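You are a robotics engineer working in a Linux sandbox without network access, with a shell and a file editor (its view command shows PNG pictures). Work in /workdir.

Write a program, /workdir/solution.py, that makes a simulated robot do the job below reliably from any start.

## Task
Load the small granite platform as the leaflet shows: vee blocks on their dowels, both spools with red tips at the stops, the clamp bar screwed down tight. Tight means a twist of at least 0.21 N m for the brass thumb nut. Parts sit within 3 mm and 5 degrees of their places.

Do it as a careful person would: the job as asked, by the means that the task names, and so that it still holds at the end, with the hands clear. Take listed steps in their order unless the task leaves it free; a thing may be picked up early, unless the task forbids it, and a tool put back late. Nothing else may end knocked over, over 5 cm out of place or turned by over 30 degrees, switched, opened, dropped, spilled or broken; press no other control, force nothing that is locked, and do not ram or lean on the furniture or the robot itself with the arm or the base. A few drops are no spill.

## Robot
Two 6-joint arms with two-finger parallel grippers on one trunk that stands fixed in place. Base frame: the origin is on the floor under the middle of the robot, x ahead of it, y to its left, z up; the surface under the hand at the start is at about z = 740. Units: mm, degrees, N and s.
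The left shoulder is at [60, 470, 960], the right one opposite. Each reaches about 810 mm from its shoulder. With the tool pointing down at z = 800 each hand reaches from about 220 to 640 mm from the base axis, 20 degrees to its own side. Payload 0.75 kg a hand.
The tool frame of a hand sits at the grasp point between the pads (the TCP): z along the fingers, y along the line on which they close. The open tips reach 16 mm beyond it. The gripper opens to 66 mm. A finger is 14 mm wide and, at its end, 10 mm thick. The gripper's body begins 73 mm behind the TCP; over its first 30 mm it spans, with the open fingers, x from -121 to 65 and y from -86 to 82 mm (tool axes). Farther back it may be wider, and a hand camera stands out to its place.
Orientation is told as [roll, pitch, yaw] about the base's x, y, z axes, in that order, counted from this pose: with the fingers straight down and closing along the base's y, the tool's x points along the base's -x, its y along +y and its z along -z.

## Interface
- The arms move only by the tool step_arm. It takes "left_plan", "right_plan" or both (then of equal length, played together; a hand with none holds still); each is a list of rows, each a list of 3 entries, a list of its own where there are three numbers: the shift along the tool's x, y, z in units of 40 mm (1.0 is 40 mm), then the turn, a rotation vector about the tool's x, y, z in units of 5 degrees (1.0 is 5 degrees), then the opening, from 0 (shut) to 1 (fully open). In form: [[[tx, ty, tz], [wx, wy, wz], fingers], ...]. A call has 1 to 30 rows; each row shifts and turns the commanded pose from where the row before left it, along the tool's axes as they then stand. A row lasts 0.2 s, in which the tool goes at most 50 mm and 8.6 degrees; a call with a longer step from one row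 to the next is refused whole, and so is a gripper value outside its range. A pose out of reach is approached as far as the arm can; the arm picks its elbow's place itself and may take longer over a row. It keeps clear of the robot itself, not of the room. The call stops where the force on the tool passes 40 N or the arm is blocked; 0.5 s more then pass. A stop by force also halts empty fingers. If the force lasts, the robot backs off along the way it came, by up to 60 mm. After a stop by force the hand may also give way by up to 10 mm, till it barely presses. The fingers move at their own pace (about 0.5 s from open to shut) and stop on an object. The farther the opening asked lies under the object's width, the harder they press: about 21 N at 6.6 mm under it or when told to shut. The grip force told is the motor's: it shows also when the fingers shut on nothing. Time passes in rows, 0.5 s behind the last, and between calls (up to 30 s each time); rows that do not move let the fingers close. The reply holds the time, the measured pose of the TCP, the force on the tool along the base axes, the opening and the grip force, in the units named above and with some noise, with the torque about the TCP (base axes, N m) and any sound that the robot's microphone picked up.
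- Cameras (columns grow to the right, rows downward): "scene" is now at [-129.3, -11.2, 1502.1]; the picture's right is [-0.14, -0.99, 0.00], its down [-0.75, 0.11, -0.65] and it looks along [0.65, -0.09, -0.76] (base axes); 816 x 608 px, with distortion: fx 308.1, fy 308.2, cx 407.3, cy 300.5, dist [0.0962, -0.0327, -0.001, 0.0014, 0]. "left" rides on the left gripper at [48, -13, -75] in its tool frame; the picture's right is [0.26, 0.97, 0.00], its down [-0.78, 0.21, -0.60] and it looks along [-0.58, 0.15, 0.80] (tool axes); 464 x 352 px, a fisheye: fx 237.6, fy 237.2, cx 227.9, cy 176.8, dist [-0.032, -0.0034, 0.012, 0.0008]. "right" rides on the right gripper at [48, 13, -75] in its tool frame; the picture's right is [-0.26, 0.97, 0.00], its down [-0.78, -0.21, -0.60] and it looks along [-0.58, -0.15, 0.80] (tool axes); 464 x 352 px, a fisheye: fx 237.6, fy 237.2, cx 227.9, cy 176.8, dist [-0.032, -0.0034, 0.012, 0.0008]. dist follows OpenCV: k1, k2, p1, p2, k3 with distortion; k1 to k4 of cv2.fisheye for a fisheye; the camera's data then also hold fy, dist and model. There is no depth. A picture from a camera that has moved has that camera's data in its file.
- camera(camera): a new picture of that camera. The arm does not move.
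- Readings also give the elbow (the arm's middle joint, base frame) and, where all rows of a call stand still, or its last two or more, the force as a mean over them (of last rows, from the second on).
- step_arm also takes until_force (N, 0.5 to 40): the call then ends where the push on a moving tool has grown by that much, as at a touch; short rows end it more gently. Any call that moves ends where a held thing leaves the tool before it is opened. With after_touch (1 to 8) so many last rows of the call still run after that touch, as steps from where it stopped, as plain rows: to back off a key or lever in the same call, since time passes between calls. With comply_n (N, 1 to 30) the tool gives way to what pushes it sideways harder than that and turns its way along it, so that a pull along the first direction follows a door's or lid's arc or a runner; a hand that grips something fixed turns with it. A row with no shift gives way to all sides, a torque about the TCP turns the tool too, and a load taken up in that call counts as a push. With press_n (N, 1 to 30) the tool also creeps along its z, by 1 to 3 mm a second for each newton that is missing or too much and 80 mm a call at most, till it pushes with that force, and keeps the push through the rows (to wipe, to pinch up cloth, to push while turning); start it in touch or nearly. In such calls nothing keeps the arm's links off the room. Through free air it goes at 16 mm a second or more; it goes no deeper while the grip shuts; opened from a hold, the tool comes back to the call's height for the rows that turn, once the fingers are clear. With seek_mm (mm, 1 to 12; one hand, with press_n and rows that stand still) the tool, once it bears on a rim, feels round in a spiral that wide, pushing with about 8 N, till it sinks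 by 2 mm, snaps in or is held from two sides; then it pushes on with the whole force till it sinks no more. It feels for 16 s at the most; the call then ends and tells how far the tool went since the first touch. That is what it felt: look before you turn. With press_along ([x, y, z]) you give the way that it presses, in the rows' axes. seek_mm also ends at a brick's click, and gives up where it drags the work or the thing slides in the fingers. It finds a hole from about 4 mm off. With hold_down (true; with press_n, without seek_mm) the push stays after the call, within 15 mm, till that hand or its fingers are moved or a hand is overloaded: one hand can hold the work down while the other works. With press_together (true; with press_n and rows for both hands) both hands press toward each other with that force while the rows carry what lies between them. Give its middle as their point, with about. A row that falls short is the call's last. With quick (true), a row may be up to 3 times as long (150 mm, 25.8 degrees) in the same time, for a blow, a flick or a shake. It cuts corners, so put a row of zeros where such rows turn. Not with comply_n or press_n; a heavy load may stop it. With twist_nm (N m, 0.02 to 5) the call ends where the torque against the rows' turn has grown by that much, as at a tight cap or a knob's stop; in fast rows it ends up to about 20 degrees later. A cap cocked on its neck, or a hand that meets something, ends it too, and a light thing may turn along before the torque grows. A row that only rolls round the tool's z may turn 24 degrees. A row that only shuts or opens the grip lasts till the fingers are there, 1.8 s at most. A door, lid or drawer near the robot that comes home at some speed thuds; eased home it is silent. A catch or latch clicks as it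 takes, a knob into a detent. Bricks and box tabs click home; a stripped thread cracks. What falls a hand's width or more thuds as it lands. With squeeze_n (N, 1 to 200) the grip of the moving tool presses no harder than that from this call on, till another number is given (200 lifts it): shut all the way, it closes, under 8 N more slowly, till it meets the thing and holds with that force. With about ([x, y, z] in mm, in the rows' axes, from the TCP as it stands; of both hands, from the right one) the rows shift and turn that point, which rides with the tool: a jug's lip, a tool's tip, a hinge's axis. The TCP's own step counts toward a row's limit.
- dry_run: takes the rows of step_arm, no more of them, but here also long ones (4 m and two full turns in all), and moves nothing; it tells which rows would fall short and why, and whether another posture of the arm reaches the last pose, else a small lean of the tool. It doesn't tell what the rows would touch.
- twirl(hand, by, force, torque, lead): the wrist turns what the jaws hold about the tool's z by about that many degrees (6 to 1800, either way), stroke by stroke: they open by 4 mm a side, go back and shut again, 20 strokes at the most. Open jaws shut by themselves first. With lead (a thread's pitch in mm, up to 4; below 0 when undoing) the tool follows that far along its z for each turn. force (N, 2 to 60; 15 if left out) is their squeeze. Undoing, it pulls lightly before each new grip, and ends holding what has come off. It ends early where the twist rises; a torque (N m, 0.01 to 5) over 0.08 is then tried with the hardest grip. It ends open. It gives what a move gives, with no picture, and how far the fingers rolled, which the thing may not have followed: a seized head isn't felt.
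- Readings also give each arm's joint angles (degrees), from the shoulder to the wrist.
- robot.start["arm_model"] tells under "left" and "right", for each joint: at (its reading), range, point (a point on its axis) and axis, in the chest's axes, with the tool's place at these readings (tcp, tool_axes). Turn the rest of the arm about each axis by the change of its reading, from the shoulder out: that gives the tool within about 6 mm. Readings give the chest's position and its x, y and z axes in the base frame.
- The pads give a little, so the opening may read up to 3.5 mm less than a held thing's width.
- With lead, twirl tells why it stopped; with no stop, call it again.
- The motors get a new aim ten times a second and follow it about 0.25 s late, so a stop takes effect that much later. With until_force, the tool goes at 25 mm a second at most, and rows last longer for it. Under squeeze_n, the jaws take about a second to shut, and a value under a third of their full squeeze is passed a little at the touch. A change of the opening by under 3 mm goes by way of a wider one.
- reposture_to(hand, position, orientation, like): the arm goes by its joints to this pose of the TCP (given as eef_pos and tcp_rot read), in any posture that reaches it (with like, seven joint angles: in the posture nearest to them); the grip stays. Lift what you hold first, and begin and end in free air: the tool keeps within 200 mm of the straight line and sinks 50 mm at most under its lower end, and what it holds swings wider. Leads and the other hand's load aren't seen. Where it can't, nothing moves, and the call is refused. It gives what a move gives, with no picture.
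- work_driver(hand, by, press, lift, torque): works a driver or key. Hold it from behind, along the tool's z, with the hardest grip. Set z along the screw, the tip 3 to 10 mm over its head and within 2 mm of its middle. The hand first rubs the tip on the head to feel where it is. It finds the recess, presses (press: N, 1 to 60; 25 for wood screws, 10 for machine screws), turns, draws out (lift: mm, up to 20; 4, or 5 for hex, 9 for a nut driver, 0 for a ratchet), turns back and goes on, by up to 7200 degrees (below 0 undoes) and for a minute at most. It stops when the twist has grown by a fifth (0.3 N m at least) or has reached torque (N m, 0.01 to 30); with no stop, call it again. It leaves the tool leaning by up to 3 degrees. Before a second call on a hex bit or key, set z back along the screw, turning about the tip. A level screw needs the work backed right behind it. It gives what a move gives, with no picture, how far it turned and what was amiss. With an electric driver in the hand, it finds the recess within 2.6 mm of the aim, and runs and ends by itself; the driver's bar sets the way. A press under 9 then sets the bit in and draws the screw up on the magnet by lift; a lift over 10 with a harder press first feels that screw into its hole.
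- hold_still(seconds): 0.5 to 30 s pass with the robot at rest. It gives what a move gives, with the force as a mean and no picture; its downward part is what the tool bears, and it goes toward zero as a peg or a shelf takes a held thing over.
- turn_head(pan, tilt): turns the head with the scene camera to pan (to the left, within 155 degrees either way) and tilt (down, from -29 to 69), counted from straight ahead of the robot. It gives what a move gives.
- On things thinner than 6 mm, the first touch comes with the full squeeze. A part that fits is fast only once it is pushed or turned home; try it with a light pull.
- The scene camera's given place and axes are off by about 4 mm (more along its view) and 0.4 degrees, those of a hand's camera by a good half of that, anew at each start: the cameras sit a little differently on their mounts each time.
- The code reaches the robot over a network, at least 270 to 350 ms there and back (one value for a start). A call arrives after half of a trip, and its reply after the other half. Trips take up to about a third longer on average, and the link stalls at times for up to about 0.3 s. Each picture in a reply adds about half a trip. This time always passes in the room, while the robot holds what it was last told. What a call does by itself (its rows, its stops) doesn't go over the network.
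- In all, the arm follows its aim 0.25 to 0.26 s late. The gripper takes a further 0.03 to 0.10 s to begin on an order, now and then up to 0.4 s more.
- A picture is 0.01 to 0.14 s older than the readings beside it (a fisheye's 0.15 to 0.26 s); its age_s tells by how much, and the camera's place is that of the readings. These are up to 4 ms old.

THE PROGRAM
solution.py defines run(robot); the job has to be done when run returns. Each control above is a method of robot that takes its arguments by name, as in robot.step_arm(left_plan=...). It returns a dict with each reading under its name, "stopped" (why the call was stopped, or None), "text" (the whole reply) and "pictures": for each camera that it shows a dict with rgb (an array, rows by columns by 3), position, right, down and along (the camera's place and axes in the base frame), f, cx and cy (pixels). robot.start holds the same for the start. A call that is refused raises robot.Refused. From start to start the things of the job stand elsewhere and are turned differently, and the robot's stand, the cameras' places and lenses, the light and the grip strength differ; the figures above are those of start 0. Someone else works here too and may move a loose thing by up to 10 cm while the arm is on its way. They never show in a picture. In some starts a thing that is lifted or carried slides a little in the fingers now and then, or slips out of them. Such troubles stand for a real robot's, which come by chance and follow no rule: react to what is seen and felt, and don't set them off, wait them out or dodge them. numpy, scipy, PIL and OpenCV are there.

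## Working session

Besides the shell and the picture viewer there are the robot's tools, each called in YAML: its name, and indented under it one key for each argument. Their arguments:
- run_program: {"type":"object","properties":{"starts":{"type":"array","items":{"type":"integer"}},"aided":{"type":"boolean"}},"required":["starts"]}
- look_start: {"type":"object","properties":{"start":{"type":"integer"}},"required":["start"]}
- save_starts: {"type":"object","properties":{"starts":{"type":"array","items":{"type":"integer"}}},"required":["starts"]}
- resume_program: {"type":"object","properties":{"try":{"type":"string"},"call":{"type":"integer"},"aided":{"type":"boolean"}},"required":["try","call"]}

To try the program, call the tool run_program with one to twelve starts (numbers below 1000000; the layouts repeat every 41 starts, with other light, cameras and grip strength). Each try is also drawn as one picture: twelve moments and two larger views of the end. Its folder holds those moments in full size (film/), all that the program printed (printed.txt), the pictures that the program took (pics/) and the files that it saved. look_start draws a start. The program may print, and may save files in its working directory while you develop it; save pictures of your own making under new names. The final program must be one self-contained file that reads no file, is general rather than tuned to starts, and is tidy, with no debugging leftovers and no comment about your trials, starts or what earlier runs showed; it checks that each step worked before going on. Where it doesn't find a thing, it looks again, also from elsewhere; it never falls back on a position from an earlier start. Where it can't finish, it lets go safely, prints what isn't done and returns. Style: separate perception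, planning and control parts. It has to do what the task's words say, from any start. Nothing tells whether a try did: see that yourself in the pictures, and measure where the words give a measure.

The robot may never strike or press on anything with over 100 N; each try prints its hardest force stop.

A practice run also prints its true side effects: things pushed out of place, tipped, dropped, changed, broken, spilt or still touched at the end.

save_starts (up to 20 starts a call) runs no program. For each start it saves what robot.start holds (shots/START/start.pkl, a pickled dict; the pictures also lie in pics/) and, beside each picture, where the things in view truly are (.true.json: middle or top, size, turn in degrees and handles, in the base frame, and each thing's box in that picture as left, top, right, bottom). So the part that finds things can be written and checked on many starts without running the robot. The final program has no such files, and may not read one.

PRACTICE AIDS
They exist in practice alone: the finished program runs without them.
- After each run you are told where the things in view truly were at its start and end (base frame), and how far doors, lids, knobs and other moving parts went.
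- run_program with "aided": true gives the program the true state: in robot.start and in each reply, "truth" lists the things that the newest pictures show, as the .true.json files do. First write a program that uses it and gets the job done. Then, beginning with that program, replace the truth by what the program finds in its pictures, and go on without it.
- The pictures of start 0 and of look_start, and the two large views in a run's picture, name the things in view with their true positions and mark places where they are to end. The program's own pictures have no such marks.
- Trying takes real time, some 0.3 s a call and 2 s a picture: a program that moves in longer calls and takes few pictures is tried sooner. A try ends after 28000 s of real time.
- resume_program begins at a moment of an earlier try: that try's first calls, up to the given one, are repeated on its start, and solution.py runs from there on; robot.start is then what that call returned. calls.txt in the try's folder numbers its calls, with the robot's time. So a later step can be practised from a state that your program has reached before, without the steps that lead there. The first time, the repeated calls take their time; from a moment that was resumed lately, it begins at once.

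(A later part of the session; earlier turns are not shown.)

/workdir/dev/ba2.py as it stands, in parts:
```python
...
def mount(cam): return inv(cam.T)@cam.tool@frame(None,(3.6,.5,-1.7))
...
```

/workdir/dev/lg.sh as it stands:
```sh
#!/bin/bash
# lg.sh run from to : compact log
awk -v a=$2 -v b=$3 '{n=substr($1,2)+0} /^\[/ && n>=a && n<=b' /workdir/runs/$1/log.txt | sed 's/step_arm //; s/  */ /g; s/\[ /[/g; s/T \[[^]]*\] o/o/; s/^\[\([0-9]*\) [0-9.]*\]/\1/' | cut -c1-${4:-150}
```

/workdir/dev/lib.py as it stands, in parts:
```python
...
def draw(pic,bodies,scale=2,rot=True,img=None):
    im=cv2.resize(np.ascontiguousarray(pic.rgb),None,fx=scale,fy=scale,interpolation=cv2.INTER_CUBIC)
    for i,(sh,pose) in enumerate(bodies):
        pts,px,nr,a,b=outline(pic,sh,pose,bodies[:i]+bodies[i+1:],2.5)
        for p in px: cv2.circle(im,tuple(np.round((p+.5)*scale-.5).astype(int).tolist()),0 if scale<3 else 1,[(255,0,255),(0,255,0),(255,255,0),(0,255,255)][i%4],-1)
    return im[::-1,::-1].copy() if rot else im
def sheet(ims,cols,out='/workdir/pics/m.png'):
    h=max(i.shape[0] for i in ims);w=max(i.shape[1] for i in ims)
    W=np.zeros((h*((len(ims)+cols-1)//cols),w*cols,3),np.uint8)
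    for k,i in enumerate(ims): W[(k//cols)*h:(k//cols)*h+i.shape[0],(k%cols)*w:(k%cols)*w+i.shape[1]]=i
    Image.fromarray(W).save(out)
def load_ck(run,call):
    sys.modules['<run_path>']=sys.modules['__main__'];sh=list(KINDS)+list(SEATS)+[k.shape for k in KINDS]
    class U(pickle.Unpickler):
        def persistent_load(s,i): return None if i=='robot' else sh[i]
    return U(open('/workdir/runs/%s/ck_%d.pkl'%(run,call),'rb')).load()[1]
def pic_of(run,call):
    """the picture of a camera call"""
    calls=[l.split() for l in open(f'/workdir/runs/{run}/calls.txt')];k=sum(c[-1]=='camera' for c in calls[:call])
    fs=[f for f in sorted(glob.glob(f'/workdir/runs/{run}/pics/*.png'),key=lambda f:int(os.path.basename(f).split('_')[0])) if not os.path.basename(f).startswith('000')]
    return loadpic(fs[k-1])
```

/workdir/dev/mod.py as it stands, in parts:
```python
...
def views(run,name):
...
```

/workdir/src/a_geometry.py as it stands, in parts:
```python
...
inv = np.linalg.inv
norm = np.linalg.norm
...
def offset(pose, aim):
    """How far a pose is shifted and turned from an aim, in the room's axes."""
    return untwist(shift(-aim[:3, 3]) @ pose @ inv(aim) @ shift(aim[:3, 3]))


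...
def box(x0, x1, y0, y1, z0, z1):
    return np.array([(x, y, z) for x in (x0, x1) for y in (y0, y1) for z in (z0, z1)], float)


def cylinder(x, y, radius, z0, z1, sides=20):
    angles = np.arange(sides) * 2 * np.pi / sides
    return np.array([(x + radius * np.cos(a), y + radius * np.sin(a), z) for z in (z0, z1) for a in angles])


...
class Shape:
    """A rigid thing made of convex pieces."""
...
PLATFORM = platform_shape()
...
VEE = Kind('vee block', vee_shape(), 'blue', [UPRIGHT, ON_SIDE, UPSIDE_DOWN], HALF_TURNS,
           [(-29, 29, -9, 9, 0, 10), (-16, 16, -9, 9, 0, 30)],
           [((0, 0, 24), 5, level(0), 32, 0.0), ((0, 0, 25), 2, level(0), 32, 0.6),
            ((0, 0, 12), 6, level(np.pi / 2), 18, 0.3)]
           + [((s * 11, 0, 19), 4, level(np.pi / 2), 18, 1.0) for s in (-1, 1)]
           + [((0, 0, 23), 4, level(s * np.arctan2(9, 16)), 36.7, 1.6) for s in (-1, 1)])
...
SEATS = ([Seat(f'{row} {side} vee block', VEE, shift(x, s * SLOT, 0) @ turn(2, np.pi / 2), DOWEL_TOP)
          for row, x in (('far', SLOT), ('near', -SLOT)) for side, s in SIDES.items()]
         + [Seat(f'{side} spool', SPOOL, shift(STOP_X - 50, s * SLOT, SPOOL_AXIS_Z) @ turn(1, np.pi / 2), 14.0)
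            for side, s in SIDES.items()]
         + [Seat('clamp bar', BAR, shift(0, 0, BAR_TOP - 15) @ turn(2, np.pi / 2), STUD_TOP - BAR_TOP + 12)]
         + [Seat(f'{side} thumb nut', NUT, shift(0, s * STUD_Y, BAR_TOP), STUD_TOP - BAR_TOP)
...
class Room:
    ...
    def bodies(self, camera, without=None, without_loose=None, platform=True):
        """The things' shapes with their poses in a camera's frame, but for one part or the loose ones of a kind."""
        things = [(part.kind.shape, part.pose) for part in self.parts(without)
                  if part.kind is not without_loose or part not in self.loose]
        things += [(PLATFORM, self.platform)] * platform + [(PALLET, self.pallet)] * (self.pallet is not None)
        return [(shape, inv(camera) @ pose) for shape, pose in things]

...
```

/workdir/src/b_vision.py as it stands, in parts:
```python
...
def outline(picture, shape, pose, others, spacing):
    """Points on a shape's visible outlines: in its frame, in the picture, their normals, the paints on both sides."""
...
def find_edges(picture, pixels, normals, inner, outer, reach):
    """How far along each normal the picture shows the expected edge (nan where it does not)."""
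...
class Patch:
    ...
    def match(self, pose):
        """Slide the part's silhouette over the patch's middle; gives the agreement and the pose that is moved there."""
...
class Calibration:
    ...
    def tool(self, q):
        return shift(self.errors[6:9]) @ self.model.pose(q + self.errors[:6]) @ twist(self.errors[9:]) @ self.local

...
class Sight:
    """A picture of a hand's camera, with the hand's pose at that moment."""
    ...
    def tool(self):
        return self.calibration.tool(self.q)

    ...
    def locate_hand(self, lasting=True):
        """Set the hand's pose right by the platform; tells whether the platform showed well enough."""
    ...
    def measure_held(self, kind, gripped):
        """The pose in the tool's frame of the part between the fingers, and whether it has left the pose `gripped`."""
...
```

```bash
cd /workdir; dev/lg.sh 021_start0 191 392 200 | grep -v stock | grep -v ' held .* moved \[-\?0\.[0-9]* -\?0\.[0-9]* -\?0\.[0-9]*\] \[-\?0\.' | awk '$1<264 && /seen|line up|seat/ || $1>=314'
```

```text
193 line up [-1.9 1.2 -4.2] [0. 0.3 -0.1]
195 line up [-0.5 -1.5 5.5] [-0.2 -0.1 -0.2]
197 line up [-0.6 -1.6 2.2] [-0.2 -0. -0.2]
199 line up [-0.9 0.2 -0.3] [0.2 0.4 0.1]
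202 seen [-0.4 -0.4 13.8] [-0.2 0.5 -0.2] [-9.4 9.5 3.7]
204 seen [-0.2 -1.9 12.5] [-0.5 0.6 -0.2] [-10.9 11.8 1.5]
207 line up [-0.2 -0.2 0.4] [0. 0.6 -0. ]
210 seen [-2.7 0.3 13.8] [-0.3 0.1 -0.2] [-7.3 8.4 5.3]
213 line up [-2.8 0.7 -5.4] [-0.8 0.2 -0. ]
215 line up [-0.9 -0.8 5.2] [-0.6 0.2 -0.4]
217 line up [-1.6 0.1 -1. ] [0.2 0.4 0.2]
219 line up [-1.7 -0.3 -0.9] [0.3 0.5 0.1]
221 line up [0.1 -0.6 2.4] [0.1 0.2 -0. ]
224 seen [-0.6 -0.4 13.7] [-0.4 0.3 -0. ] [-11.8 14.1 1.7]
226 seen [-0. -2. 12.2] [-0.9 0.2 -0.4] [-11.1 11.6 1.5]
229 line up [1.2 -0.7 7. ] [-0.6 -0.3 0.2]
231 line up [-1.3 -1.4 -0.7] [0. -0. 0.1]
233 line up [-2.6 0.4 -2. ] [0.3 0.5 -0.2]
235 line up [0.5 -2.7 4.4] [-0.6 -0.2 0. ]
237 line up [-0.5 -0.3 1.8] [-0. 0.2 0.2]
240 seen [-3.1 -1.6 13.7] [-0.4 0.5 -0.3] [-10.4 11.7 4.3]
243 line up [-2.6 0.3 -0.7] [-0.4 0.5 0.1]
245 line up [-2.5 0.6 -2.5] [-0. 0.2 0. ]
247 line up [-2.5 0.6 -2.7] [0.1 0.1 -0. ]
249 line up [-0.2 -0.4 2.1] [-0.2 -0.2 -0.2]
252 seen [-0.5 -1.7 12.7] [-0.5 0.2 0.1] [-12.1 12. 0.1]
254 seen [0.1 -1.9 9.1] [-0.8 -0.1 -0.4] [-11.7 11.6 -1.2]
260 seat near right vee block 1.0 88 88 [0.4 -3.1 -2.3] [-0.8 -0.8 0.2] [0.1 0.7 0.6] False
263 seat near right vee block 0.98 79 81 [-0. 0. -1.2] [-0.4 0.1 -0.3] [0.2 0.1 0.5] True
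314 seat left spool 0.8 175 218 [-0.4 0.4 1. ] [0.2 3.5 -1.4] [0.1 0.1 0.3] True
314 filled left spool
314 CHECKPOINT step
315 . left 2 [464.5 -3. 920.2] F [0.1 0.3 -4.6] o 29.6 0.0 
316 . left 23 [293.4 431.2 1009.7] F [6.8 -1.5 1.2] o 29.6 0.0 
317 . right 14 [294.4 -79.9 910.3] F [-5. -6.9 -0.5] o 65.7 0.0 
318 found spool 0.77 68 [315.3 -78.4 803. ] [0. -0. 1. 802.7]
318 leg spool right 1 55 None 4.8
319 . right 30 [300.3 -104.3 882.8] F [6.7 4.9 -3.7] o 65.7 0.1 
320 . right 6 [322.3 -117.1 883.5] F [6.5 4.3 -4.4] o 65.7 0.1 
321 . right 3 [321. -116.3 837.6] F [1.5 -0.3 2. ] o 65.7 0.1 
322 . right 1 [320.3 -116.5 836.4] F [-0.2 -1.6 2.3] o 34.2 0.1 
323 pick spool 20 share 0.65 120 [0.1 1.8 -1.9] [2. 0.7 -0.2] [0.2 0.2 0.2]
324 . right 4 [318.1 -102.1 815.4] F [-3.8 -3.1 2.4] o 34.2 0.1 
325 pick spool 0 share 0.63 149 [-0.4 -0.6 0.4] [0.4 0.6 0.6] [0.2 0.1 0.1]
326 . right 3 [315.2 -92.9 799.5] F [-4.4 -4.6 3.3] o 34.2 0.1 
327 . right 1 [314.4 -92.6 798.4] F [1.9 -0.1 2.3] o 34.2 0.0 
328 . right 3 [313.3 -92.9 797.8] F [1.8 0.1 4.3] o 21.5 20.7 
328 gripped 21.5 of 22 20.7
329 . right 6 [312. -94.1 823.8] F [5.4 3.7 -9. ] o 21.5 21.0 
330 held 21.5 moved [1.2 -0.4 0.5] [-0.1 0.9 0.4] F [5.4 3.7 -9. ]
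331 . right 4 [312.4 -93. 884.5] F [1.2 0.5 -7.9] o 21.5 20.0 
332 . right 22 [360.1 -222.2 925.4] F [4.6 5.1 -5.2] o 21.5 20.8 
333 . right 6 [324.7 -272.8 782.7] F [-0.3 0.6 0. ] o 21.5 20.5 
335 . right 3 [323.6 -272.2 767.5] F [-2.8 -3.5 2.5] o 21.5 19.8 
336 . right 2 [322.3 -273.5 760.8] F [-3.4 -2.9 1.4] o 21.5 20.0 
336 lower 2 2.7 [-3.4 -2.9 1.4]
337 . right 2 [322.3 -273.1 758.2] F [-2. -3.1 2.8] o 21.5 20.8 
337 lower -1 0.2 [-2. -3.1 2.8]
338 . right 2 [324.1 -272. 757.5] F [-4.5 -4.4 10.1] o 21.5 20.8 
338 lower -4 -0.4 [-4.5 -4.4 10.1]
339 . right 1 [324.3 -271.8 757.6] F [-1.8 -0.5 3.9] o 21.5 20.3 
340 . right 1 [324.3 -272.2 757.6] F [0.2 -1.3 1.6] o 35.5 0.0 
341 . right 6 [311.8 -269.3 802.5] F [3.3 3.6 -4.6] o 35.5 0.1 
342 . right 25 [321.7 -267.2 861.2] F [-0.7 -0.1 -4.5] o 66.0 0.1 
343 found spool 0.61 127 [339.3 -274.9 751. ] [-1. 0. 0. 748.]
343 leg spool right 1 95 right spool 1.5
344 . right 11 [345.2 -274. 802.3] F [-6.1 -3.1 2.6] o 66.0 0.1 
345 . right 1 [346.8 -273.3 802.6] F [-5.5 -1.7 1.3] o 35.0 0.0 
346 pick spool 20 share 0.64 190 [-0.4 -0.6 0.6] [0.2 -0.5 -0.1] [0.1 0. 0.2]
347 . right 4 [341.5 -274.8 778.7] F [1.7 0.3 3.4] o 35.0 0.1 
348 pick spool 0 share 0.57 195 [-0.2 0.3 0.6] [0.1 0.1 -0. ] [0. 0. 0.2]
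349 . right 3 [340.5 -276. 758.7] F [0.1 0.8 3. ] o 35.0 0.1 
350 . right 1 [342.5 -274.7 759.6] F [-5.3 -3.7 2.7] o 35.0 0.0 
351 . right 3 [342.7 -273.6 759. ] F [-2.2 -0.1 4.7] o 21.3 20.8 
351 gripped 21.3 of 22 20.8
352 . right 3 [342.6 -274.6 771.2] F [-0.7 1.1 -8.2] o 21.3 20.9 
353 SETBACK the spool is not in the fingers
354 . right 5 [342. -275.7 798.5] F [1.2 0.8 -8. ] o 21.3 21.2 
356 . right 23 [357.8 -282.3 782.5] F [1. 0.5 1.1] o 21.3 20.5 
358 . right 2 [358.8 -281.4 769.9] F [0.6 -0.7 1. ] o 21.3 21.3 
359 . right 2 [361.5 -280. 764.3] F [-3.3 -2.3 0.6] o 21.3 21.1 
359 lower 2 2.3 [-3.3 -2.3 0.6]
360 . right 2 [362.5 -280.8 761.8] F [-2.8 -1.1 0.7] o 21.3 20.8 
360 lower -1 -0.2 [-2.8 -1.1 0.7]
361 . right 2 [363.4 -280.9 760.3] F [-2.2 -0.5 2. ] o 21.3 20.7 
361 lower -4 -1.7 [-2.2 -0.5 2. ]
362 . right 2 [364. -280.3 760. ] F [-5.9 -2.8 10.9] o 21.3 20.6 
362 lower -7 -2.0 [-5.9 -2.8 10.9]
363 . right 1 [364. -280.2 760.1] F [-3.7 -1.1 6.1] o 21.3 21.3 
364 . right 1 [364.1 -280.1 760.1] F [-2.4 -0.1 1.3] o 35.3 0.0 
365 . right 6 [365.8 -283.4 805.2] F [-0.7 0.4 -4.7] o 35.3 0.1 
366 . right 14 [292. -428.3 1012.8] F [2.5 2.2 -3.2] o 35.3 0.0 
367 survey [('spool', [374.0, -209.0, 751.0], 0), ('spool', [365.0, -274.0, 751.0], 0), ('spool', [517.0, 2.0, 819.0], 0), ('clamp bar', [419.0, -336.0, 748.0], 1), ('thumb nut', [282.0, -441.0, 749.0
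367 CHECKPOINT step
368 . right 15 [449.9 -54.9 931.1] F [-5.9 -6.9 -0.6] o 66.0 0.1 
369 seat far left vee block 0.88 36 41 [1.1 1. -0.6] [0.8 -0.5 0.6] [1. 0.6 1.4] True
369 seat far right vee block 1.0 67 67 [0.8 0.1 -0.9] [-0. 1.2 -0.2] [0.5 0.1 0.6] True
369 seat near left vee block 0.96 25 26 [0.7 0.9 -0.9] [-0.1 -0.4 -1.1] [0.7 1. 1.7] True
369 seat near right vee block 0.98 81 83 [0. -0.1 -1.2] [-0.4 0.5 -0.2] [0.2 0.1 0.5] True
369 seat left spool 0.67 88 132 [-1.6 -2.2 3.2] [-0.2 3.5 2.8] [0.3 0.3 0.5] False
370 . right 12 [434.7 -15.9 925.6] F [-6.3 -11. -1.6] o 66.0 0.1 
371 seat near left vee block 1.0 63 63 [0.7 0.1 -0.9] [-0. 0.5 0. ] [0.3 0.1 0.4] True
371 seat left spool 0.75 137 183 [-2.6 -0.2 4. ] [-0.4 3.5 0.2] [0.4 0.1 0.5] False
372 . right 17 [291.8 -428.6 1010.1] F [6.4 2.5 1.9] o 66.0 0.1 
373 . left 18 [449. -18.6 925.5] F [-8.3 9.9 -0.3] o 66.0 0.0 
374 seat left spool 0.68 105 155 [-1.7 1. 3.7] [0.3 3.8 -1.4] [0.3 0.2 0.4] False
375 . left 10 [426.7 -42.1 922. ] F [1.7 -2.4 3.1] o 66.0 0.1 
376 seat left spool 0.72 110 153 [-1.5 -0.2 2. ] [0.1 2.3 -0.1] [0.6 0.1 0.5] True
376 CHECKPOINT step
377 . left 21 [289.3 428.2 1010.9] F [6.7 -2.3 0.8] o 66.0 0.0 
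378 . right 16 [475.8 -12.1 922.6] F [-8.5 -9.6 -0.7] o 66.0 0.0 
379 found spool 0.64 25 [512.7 10.6 819. ] [-1. 0. 0. 819.1]
379 SETBACK no grip on the spool was found
380 . right 17 [290.5 -428.8 1009.3] F [5.8 1.5 -0.2] o 66.0 0.1 
381 survey [('spool', [380.0, -211.0, 751.0], 0), ('clamp bar', [419.0, -336.0, 748.0], 1), ('thumb nut', [282.0, -441.0, 749.0], 1), ('thumb nut', [534.0, -235.0, 749.0], 1)]
381 CHECKPOINT step
382 . right 15 [453.8 -55. 931. ] F [-6.8 -7.1 0.3] o 66.0 0.0 
383 seat far left vee block 0.87 39 45 [1.5 1.5 -0.9] [1.2 0.1 0.2] [1.1 0.6 1.5] True
383 seat far right vee block 1.0 68 68 [0.8 0.1 -1. ] [-0.2 0.8 -0.4] [0.5 0.1 0.6] True
383 seat near left vee block 0.92 24 26 [0.5 0.8 -0.5] [-0.4 -0.3 -1.2] [0.6 0.9 1.5] True
383 seat near right vee block 0.97 78 80 [-0. 0.1 -1.4] [-0.4 0.3 -0.3] [0.2 0.1 0.5] True
383 seat left spool 0.54 91 168 [-1.6 -2.2 3.2] [-0.4 3.8 2.9] [0.3 0.3 0.5] False
384 . right 12 [434.5 -16.3 924.3] F [-6.1 -9.1 -0.2] o 66.0 0.1 
385 seat near left vee block 0.98 63 64 [0.6 0.1 -0.9] [0. 0.5 0.1] [0.3 0.1 0.4] True
385 seat left spool 0.73 134 183 [-2.8 -0.2 4.2] [-0.4 3.7 0.4] [0.4 0.1 0.5] False
386 . right 17 [291.8 -427.7 1008.9] F [6. 1.4 1. ] o 66.0 0.1 
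387 . left 18 [448.3 -17.1 925.4] F [-7. 9.3 -0.7] o 66.0 0.0 
388 seat left spool 0.65 124 192 [-0.7 0.7 2.5] [-0.4 1.1 -0.3] [0.3 0.1 0.4] True
388 CHECKPOINT step
389 . left 19 [291.5 429.2 1006.9] F [5.9 -1.8 1.3] o 66.0 0.0 
390 . right 10 [364.1 -204.9 860.4] F [-5.1 -4.8 0.3] o 66.0 0.0 
391 found spool 0.56 118 [366.8 -275.2 751. ] [-1. -0. -0. 748.3]
391 SETBACK the spool is not where it was
392 . right 10 [291.9 -429.1 1010.4] F [5.8 1.5 1.2] o 66.0 0.1 
```

```bash
cd /workdir; cat > dev/t22.py <<'E'
exec(open('dev/lib.py').read())
run='021_start0'
job=load_ck(run,263);h=job.hands[0];room=job.room
part=room.seated.pop(SEATS[3])
ims=[]
for call,op in ((249,19.7),(254,19.7),(260,25.7)):
    pic=pic_of(run,call);h.calibration.local=np.eye(4);s=Sight(pic,h.calibration,op,room)
    if call<260:
        held,_=s.measure_held(VEE,h.gripped);b=[(VEE.shape,h.calibration.mount@held)]
    else:
        s.covers+=[(VEE.shape,inv(s.camera)@part.pose)];b=[]
    print(s.locate_hand(False))
    if call==260: b=[(VEE.shape,inv(s.camera)@part.pose)]
    else: print(offset(s.tool@held,part.pose))
    ims.append(draw(pic,[(PLATFORM,inv(s.camera)@room.platform)]+b+s.covers[:2]+room.bodies(s.camera,platform=False),scale=3)[100:,200:1200])
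sheet(ims[1:],2)
E
python3 dev/t22.py
```

```text
True
[-0.17 -0.36 21.11 -0.    0.    3.14]
True
[ 0.06 -1.91  9.12 -0.    0.02  3.13]
True
```

View /workdir/pics/m.png

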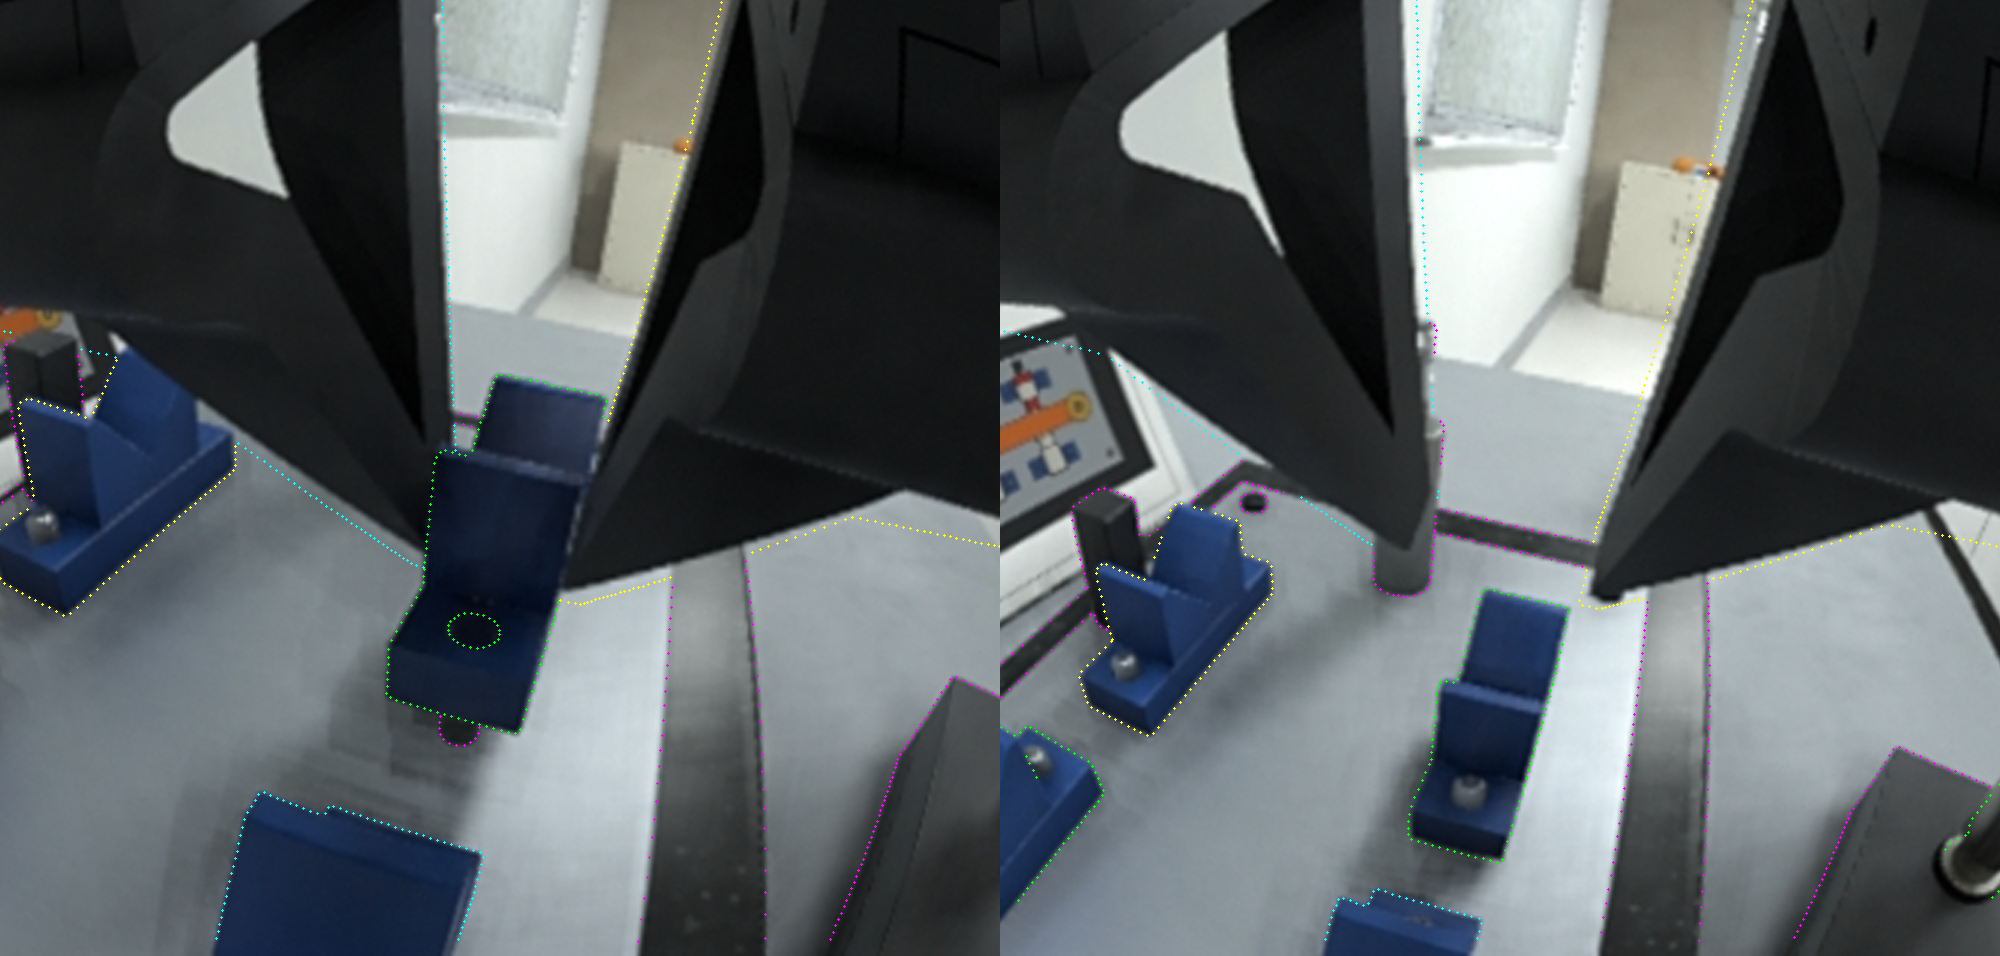

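```bash
cd /workdir; cat > dev/views.py <<'E'
import re
def review_views(runs,pattern=r'seat '):
    out=[]
    for run,last in runs:
        log=open(f'runs/{run}/log.txt').read().splitlines()
        cks=sorted(int(f.split('_')[-1][:-4]) for f in glob.glob(f'runs/{run}/ck_*.pkl'))
        calls=sorted({int(m[1]) for m in (re.match(r'\[(\d+) [\d.]+\]\s+'+pattern,l) for l in log) if m})
        for call in calls:
            if call>last: continue
            ck=min([c for c in cks if c>=call] or [cks[-1]]);job=load_ck(run,ck)
            side=0 if os.path.exists(f'runs/{run}/c{call:04d}_left.jpg') else 1
            h=job.hands[side];h.calibration.local=np.eye(4);pic=pic_of(run,call)
            op=[float(x.split(' o ')[1].split()[0]) for x in log if ' o ' in x and h.side in x and int(x[1:].split()[0])<=call][-1]
            job.room.loose=[p for p in job.room.loose if not p.on_platform]
            s=Sight(pic,h.calibration,op,job.room)
            if s.locate_hand(False): out.append((run,call,s))
    return out
E
cat > dev/t23.py <<'E'
exec(open('dev/lib.py').read());exec(open('dev/views.py').read())
V=review_views([('021_start18',213),('021_start0',314),('021_start2',301),('021_start8',329)])
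items=[]
for run,call,s in V:
    for seat,part in s.room.seated.items():
        if seat.kind is VEE: items.append((run,call,s.picture,inv(s.camera)@part.pose,s.covers+s.room.bodies(s.camera,without=part)))
items=items[::2];print(len(items))
def shape_of(p):
    L,W,H,A,T,N,Z=p
    pieces=[(box(-L,L,-W,W,0,H),'blue')]
    for s in (-1,1):
        horn=[(0,5),(A,5),(A,T),(N,T),(0,Z)]
        pieces+=[([(s*x,y,z) for x,z in horn for y in (-W,W)],'blue'),(cylinder(s*22,0,3.4,H,H+.02,12),'hole')]
    return Shape(pieces)
def cost(p,detail=False):
    sh=shape_of(p[:7]);tot=[];st={}
    for run,call,pic,pose,others in items:
        pts,px,nr,a,b=outline(pic,sh,pose,others,3.0)
        if len(pts)<10: continue
        o=find_edges(pic,px,nr,a,b,3)-p[7];o=np.where(np.isfinite(o),o,3);tot.append(np.mean(np.minimum(o**2,1.2**2)))
        for x,y,z in zip(a,b,o): st.setdefault((str(y),),[]).append(z);st.setdefault(run,[]).append(z);st.setdefault(int(norm(pose[:3,3])//40*40),[]).append(z)
    if detail:
        for k,v in st.items(): v=np.array(v);print('  ',k,len(v),'in',np.mean(abs(v)<.9).round(2),'med',np.median(v[abs(v)<2]).round(2))
    return np.mean(tot)
p=np.array([29,9,9.8,16,29.7,13.2,16.5,0.])
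best=cost(p,True);print(best)
for step in (.3,.2,.1):
    for i in (7,0,1,2,3,4,5,6):
        for d in (-step,step):
            q=p.copy();q[i]+=d;c=cost(q)
            if c<best: best,p=c,q;break
    print(p,best)
cost(p,True)
E
time python3 dev/t23.py
```

```text
57
   ('plate',) 3194 in 0.68 med -0.51
   021_start18 660 in 0.76 med -0.36
   160 1542 in 0.73 med -0.41
   ('dowel',) 44 in 0.89 med -0.26
   ('black',) 166 in 0.97 med 0.39
   200 1321 in 0.72 med -0.41
   ('none',) 188 in 0.92 med -0.01
   ('post',) 7 in 1.0 med 0.27
   ('granite',) 83 in 1.0 med 0.27
   ('red',) 1 in 1.0 med 0.34
   021_start0 979 in 0.84 med -0.45
   120 676 in 0.67 med -0.45
   021_start2 865 in 0.68 med -0.43
   240 144 in 0.74 med -0.62
   021_start8 1179 in 0.62 med -0.41
0.5252561874034151
[29.   8.7 10.1 16.3 30.  12.9 16.8 -0.3] 0.31145386531376695
[28.8  8.7 10.3 16.3 30.2 12.7 17.  -0.3] 0.28121951655048927
[28.8  8.7 10.4 16.2 30.3 12.6 17.1 -0.4] 0.266570202594382
   ('plate',) 3164 in 0.91 med -0.02
   021_start18 656 in 0.95 med 0.19
   160 1522 in 0.9 med 0.08
   ('dowel',) 40 in 1.0 med -0.16
   ('black',) 168 in 0.93 med 0.4
   200 1328 in 0.94 med -0.0
   ('none',) 220 in 0.89 med -0.12
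   ('post',) 10 in 1.0 med -0.27
   ('hole',) 3 in 1.0 med -0.5
   ('granite',) 72 in 0.99 med 0.28
   ('red',) 1 in 1.0 med 0.57
   021_start0 984 in 0.98 med 0.01
   120 685 in 0.88 med -0.12
   021_start2 858 in 0.84 med 0.04
   240 144 in 0.9 med -0.03
   ('steel',) 1 in 0.0 med -0.92
   021_start8 1181 in 0.88 med -0.13
real	0m30.305s
user	0m29.838s
sys	0m0.197s
```

```bash
cd /workdir; dev/lg.sh 021_start8 156 392 220 | grep -v stock | grep -v ' held .* moved \[-\?0\.[0-9]* -\?0\.[0-9]* -\?0\.[0-9]*\] \[-\?0\.' | awk '$1<186 || $1>=186 && !/^[0-9]* \. / && $1<352' | grep -v ' lower \| pick '
```

```text
156 seat near right vee block 0.92 88 96 [1.8 -0.6 -0.8] [0.3 0.4 0.6] [0.3 0.2 0.2] True
156 filled near right vee block
156 CHECKPOINT step
157 . left 8 [315.9 64.6 911.8] F [4.5 -7.7 -0.7] o 65.8 0.0 
158 found spool 0.84 74 [338.3 61.1 803. ] [-0. -0. 1. 801.4]
158 found spool 0.66 76 [339.3 -8.7 803. ] [-0. 0. 1. 801.9]
158 leg spool left 1 50 None 4.6
159 . left 30 [309.8 66.7 903.9] F [5.3 -5.3 -2.7] o 65.8 0.0 
160 . left 10 [343. 99.2 897.7] F [6.2 -4. -3. ] o 65.8 0.0 
161 . left 3 [343.8 99.6 850.1] F [1.7 -0.9 3.4] o 65.8 0.0 
162 . left 1 [343.5 99.6 849.3] F [0.4 0.8 1.6] o 34.6 0.0 
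164 . left 4 [345.2 87.3 828.5] F [-3.5 4.5 3.7] o 34.6 0.1 
166 . left 3 [345.7 76.8 811.6] F [-4.3 3.9 2.3] o 34.6 0.2 
167 . left 3 [346.5 75.3 811.5] F [-3.2 2. 3.6] o 21.5 26.7 
167 gripped 21.5 of 22 26.7
168 . left 6 [344.7 77. 837.7] F [4.5 -5.1 -7.6] o 21.5 26.5 
169 held 21.5 moved [-0.6 -0.1 -1.1] [-0. 0.2 0.3] F [4.5 -5.1 -7.6]
170 . left 4 [342.6 76.5 895.9] F [-0.6 0.1 -7. ] o 21.5 26.9 
171 . left 22 [496.2 281.5 924.8] F [5. -3.8 -5.5] o 21.5 26.7 
172 . left 6 [460.8 307. 785.5] F [1.5 0.5 -0.4] o 21.5 26.6 
174 . left 3 [461.9 307.6 768.7] F [-4.8 3.3 1.1] o 21.5 26.3 
175 . left 2 [461. 307.6 762.1] F [0.1 -0.2 1.2] o 21.5 26.3 
176 . left 2 [461.5 307.2 759.8] F [-4.1 2.9 1.4] o 21.5 26.9 
177 . left 2 [462.3 306.5 758.9] F [-5.9 2.9 5.6] o 21.5 26.6 
178 . left 2 [463.6 306.2 758.2] F [-5.4 3.2 8.3] o 21.5 26.8 
179 . left 1 [463.9 306. 758.2] F [-3.2 1.2 4.4] o 21.5 26.4 
180 . left 1 [463.9 306. 758.2] F [0. -1.3 -0.5] o 35.3 0.0 
181 . left 6 [448.6 300.9 801.5] F [3.6 -2.9 -5.3] o 35.3 0.0 
182 . left 25 [450.8 283.3 856.6] F [-7.2 2.4 0.3] o 66.0 0.1 
183 found spool 0.72 152 [465.4 289.1 751. ] [-1. -0. 0. 747.1]
183 found spool 0.18 24 [402.5 273.4 751. ] [-1. 0. -0. 750.5]
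183 leg spool left 1 270 None 10.5
184 . left 30 [460.6 290.3 811.2] F [-1.6 -0.1 2.4] o 66.0 0.1 
185 . left 5 [462.9 291.1 804. ] F [1.4 -0.8 2.5] o 66.0 0.1 
191 gripped 21.8 of 22 27.1
194 SETBACK the left hand stopped: stopped in row 22 (left hand): the held thing left the tool; the commanded pose is now the measured one
196 survey [('spool', [340.0, -8.0, 803.0], 1), ('spool', [482.0, 198.0, 751.0], 0), ('spool', [503.0, 260.0, 751.0], 0), ('clamp bar', [366.0, -193.0, 748.0], 1), ('thumb nut', [455.0, -325.0, 749.0], 1), ('thumb nut', 
196 CHECKPOINT step
198 seat far left vee block 0.96 48 50 [2. 1.1 -1.6] [0. -0.3 -0.9] [0.9 0.5 1. ] True
198 seat far right vee block 0.98 65 66 [0.9 0.1 -0.8] [-0.1 1.7 -0.1] [0.6 0.1 0.6] True
198 seat near left vee block 0.96 55 57 [0.8 1. -2. ] [-0.7 -0.6 -1.3] [0.5 0.7 1.1] True
198 seat near right vee block 0.95 76 80 [0.2 0. -1.5] [-0.4 0.4 -0.3] [0.2 0.1 0.5] True
198 CHECKPOINT step
201 found spool 0.28 44 [498. 262.2 751. ] [-1. -0. -0. 751.7]
201 leg spool left 1 125 left spool 1.2
209 gripped 21.4 of 22 26.3
211 held 21.4 moved [-1. 0.2 1.4] [-0.1 -2.4 0.7] F [6.7 -1.5 -7.1]
218 line up [-1.1 0.1 -2.3] [0.3 0.1 0.2]
220 seen [-3.2 0.7 1.6] [0.4 1.9 -1. ] [-7.8 8.5 2.9]
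222 seen [0.7 0.4 1.9] [0.4 1.9 -0.8] [-15.6 9.7 1.9]
226 seat left spool 0.82 165 201 [-0.1 0. 0.6] [0.3 3.9 -1.4] [0.1 0.1 0.4] False
230 seat left spool 0.56 95 169 [-2. -2.5 3.8] [0.3 4. 2.9] [0.3 0.3 0.5] False
232 seat left spool 0.79 131 165 [-4.2 -0.2 4.5] [0.4 3.5 0. ] [0.5 0.1 0.5] False
235 seat left spool 0.7 119 171 [-0.7 0.3 1.6] [0.1 0.3 -0. ] [0.4 0.2 0.4] True
235 filled left spool
235 CHECKPOINT step
238 found spool 0.71 60 [342.5 -5.7 803. ] [0. -0. 1. 802.7]
238 leg spool right 1 55 None 4.6
247 gripped 21.3 of 22 26.5
263 found spool 0.45 96 [511.2 -285.4 751. ] [-1. 0. 0. 748.4]
263 found spool 0.13 16 [450.3 -262.9 751. ] [-1. -0. 0. 750.8]
263 leg spool right 1 270 None 3.0
272 gripped 21.3 of 22 27.1
277 held 21.3 moved [0.1 0. -1.8] [-0. 2.8 -0. ] F [-14.1 -5.9 -1.6]
286 found spool 0.59 114 [578.8 -284.6 751. ] [-1. 0. -0. 748.3]
286 leg spool right 1 270 None 3.2
293 gripped 21.4 of 22 26.6
305 found spool 0.58 110 [581. -282.9 751. ] [-1. 0. -0. 749.2]
305 leg spool right 1 110 right spool 1.3
313 gripped 21.8 of 22 27.3
315 held 21.8 moved [-1.7 -0.1 -0.6] [-0. 0.3 0.2] F [9.9 4.7 -7.8]
321 line up [-0.6 0.9 1.3] [0. 0. 0.2]
323 seen [-4.3 0.6 0.3] [0.1 0.2 -0.2] [-0.2 0.9 1.4]
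325 seen [-0.3 0.6 -0.5] [0.4 1.1 -0.3] [-14.4 -6.8 0.7]
329 seat right spool 0.57 147 256 [-0.6 0.1 0.5] [-0.4 3.3 0.2] [0.1 0.1 0.2] True
329 filled right spool
329 CHECKPOINT step
332 seat far left vee block 0.74 31 42 [1. 1.2 0.3] [1.2 0.8 -1.2] [0.9 0.5 1.1] True
332 seat far right vee block 0.98 49 50 [0.6 0.1 -0.7] [-0.1 -0.1 0.1] [0.6 0.1 0.7] True
332 seat near left vee block 0.73 24 33 [0.6 0.4 -0.7] [-0.9 -0.2 -1.7] [0.6 0.8 1.5] True
332 seat near right vee block 0.95 56 59 [0.4 0.2 -1.6] [0. 0.4 0.3] [0.2 0.1 0.5] True
332 seat left spool 0.58 95 164 [-2. -2.5 3.7] [0.6 4. 2.6] [0.3 0.3 0.5] False
332 seat right spool 0.7 135 194 [-1.6 0.1 4.3] [0.1 3.7 0.2] [0.3 0.1 0.4] False
334 seat left spool 0.75 124 165 [-4.1 -0.2 4.6] [0.1 3.6 0. ] [0.5 0.1 0.5] False
334 seat right spool 0.67 102 153 [-2.9 2.4 3.7] [0.3 2.4 -2.1] [0.7 0.4 0.6] False
337 seat left spool 0.7 116 165 [-1. 0.3 2. ] [-0.2 0.9 -0.5] [0.4 0.2 0.4] True
337 seat right spool 0.71 113 159 [-0.7 1.5 1.9] [0.5 2. -2.2] [0.5 0.6 0.5] True
337 CHECKPOINT step
340 found clamp bar 0.65 114 [364.3 -195. 747.5] [0. -0. 1. 739.5]
340 leg clamp bar right 6 35 clamp bar 1.2
344 SETBACK the clamp bar is not where it was
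346 survey [('spool', [584.0, -85.0, 807.0], 0), ('spool', [645.0, -10.0, 751.0], 0), ('spool', [571.0, -85.0, 819.0], 0), ('spool', [571.0, -3.0, 819.0], 0), ('clamp bar', [322.0, -285.0, 748.0], 1), ('thumb nut', [427.
346 CHECKPOINT step
348 seat far left vee block 0.61 33 54 [1.6 1.5 -0.5] [1. 0.2 -0. ] [0.9 0.5 1.2] True
348 seat far right vee block 1.0 53 53 [1.1 0.2 -1.2] [-0.1 0.4 -0.1] [0.6 0.1 0.7] True
348 seat near left vee block 0.71 30 42 [0.5 0.9 0.3] [0.4 -0.2 -2.1] [0.5 0.7 1.1] True
348 seat near right vee block 0.93 56 60 [0.4 0.2 -1.5] [0. 0.5 0.1] [0.2 0.1 0.5] True
348 seat left spool 0.66 88 133 [-2.1 -2.5 3.9] [0.6 4.2 2.9] [0.3 0.3 0.5] False
348 seat right spool 0.69 107 154 [-1.8 -0. 4.5] [0.2 3.3 0.7] [0.3 0.1 0.4] False
350 seat left spool 0.8 121 151 [-3.5 -0.2 3.7] [0.5 2.8 0.2] [0.6 0.1 0.5] False
350 seat right spool 0.74 99 134 [-3.8 2.6 4.2] [0.4 2.6 -2.6] [0.6 0.4 0.5] False
```

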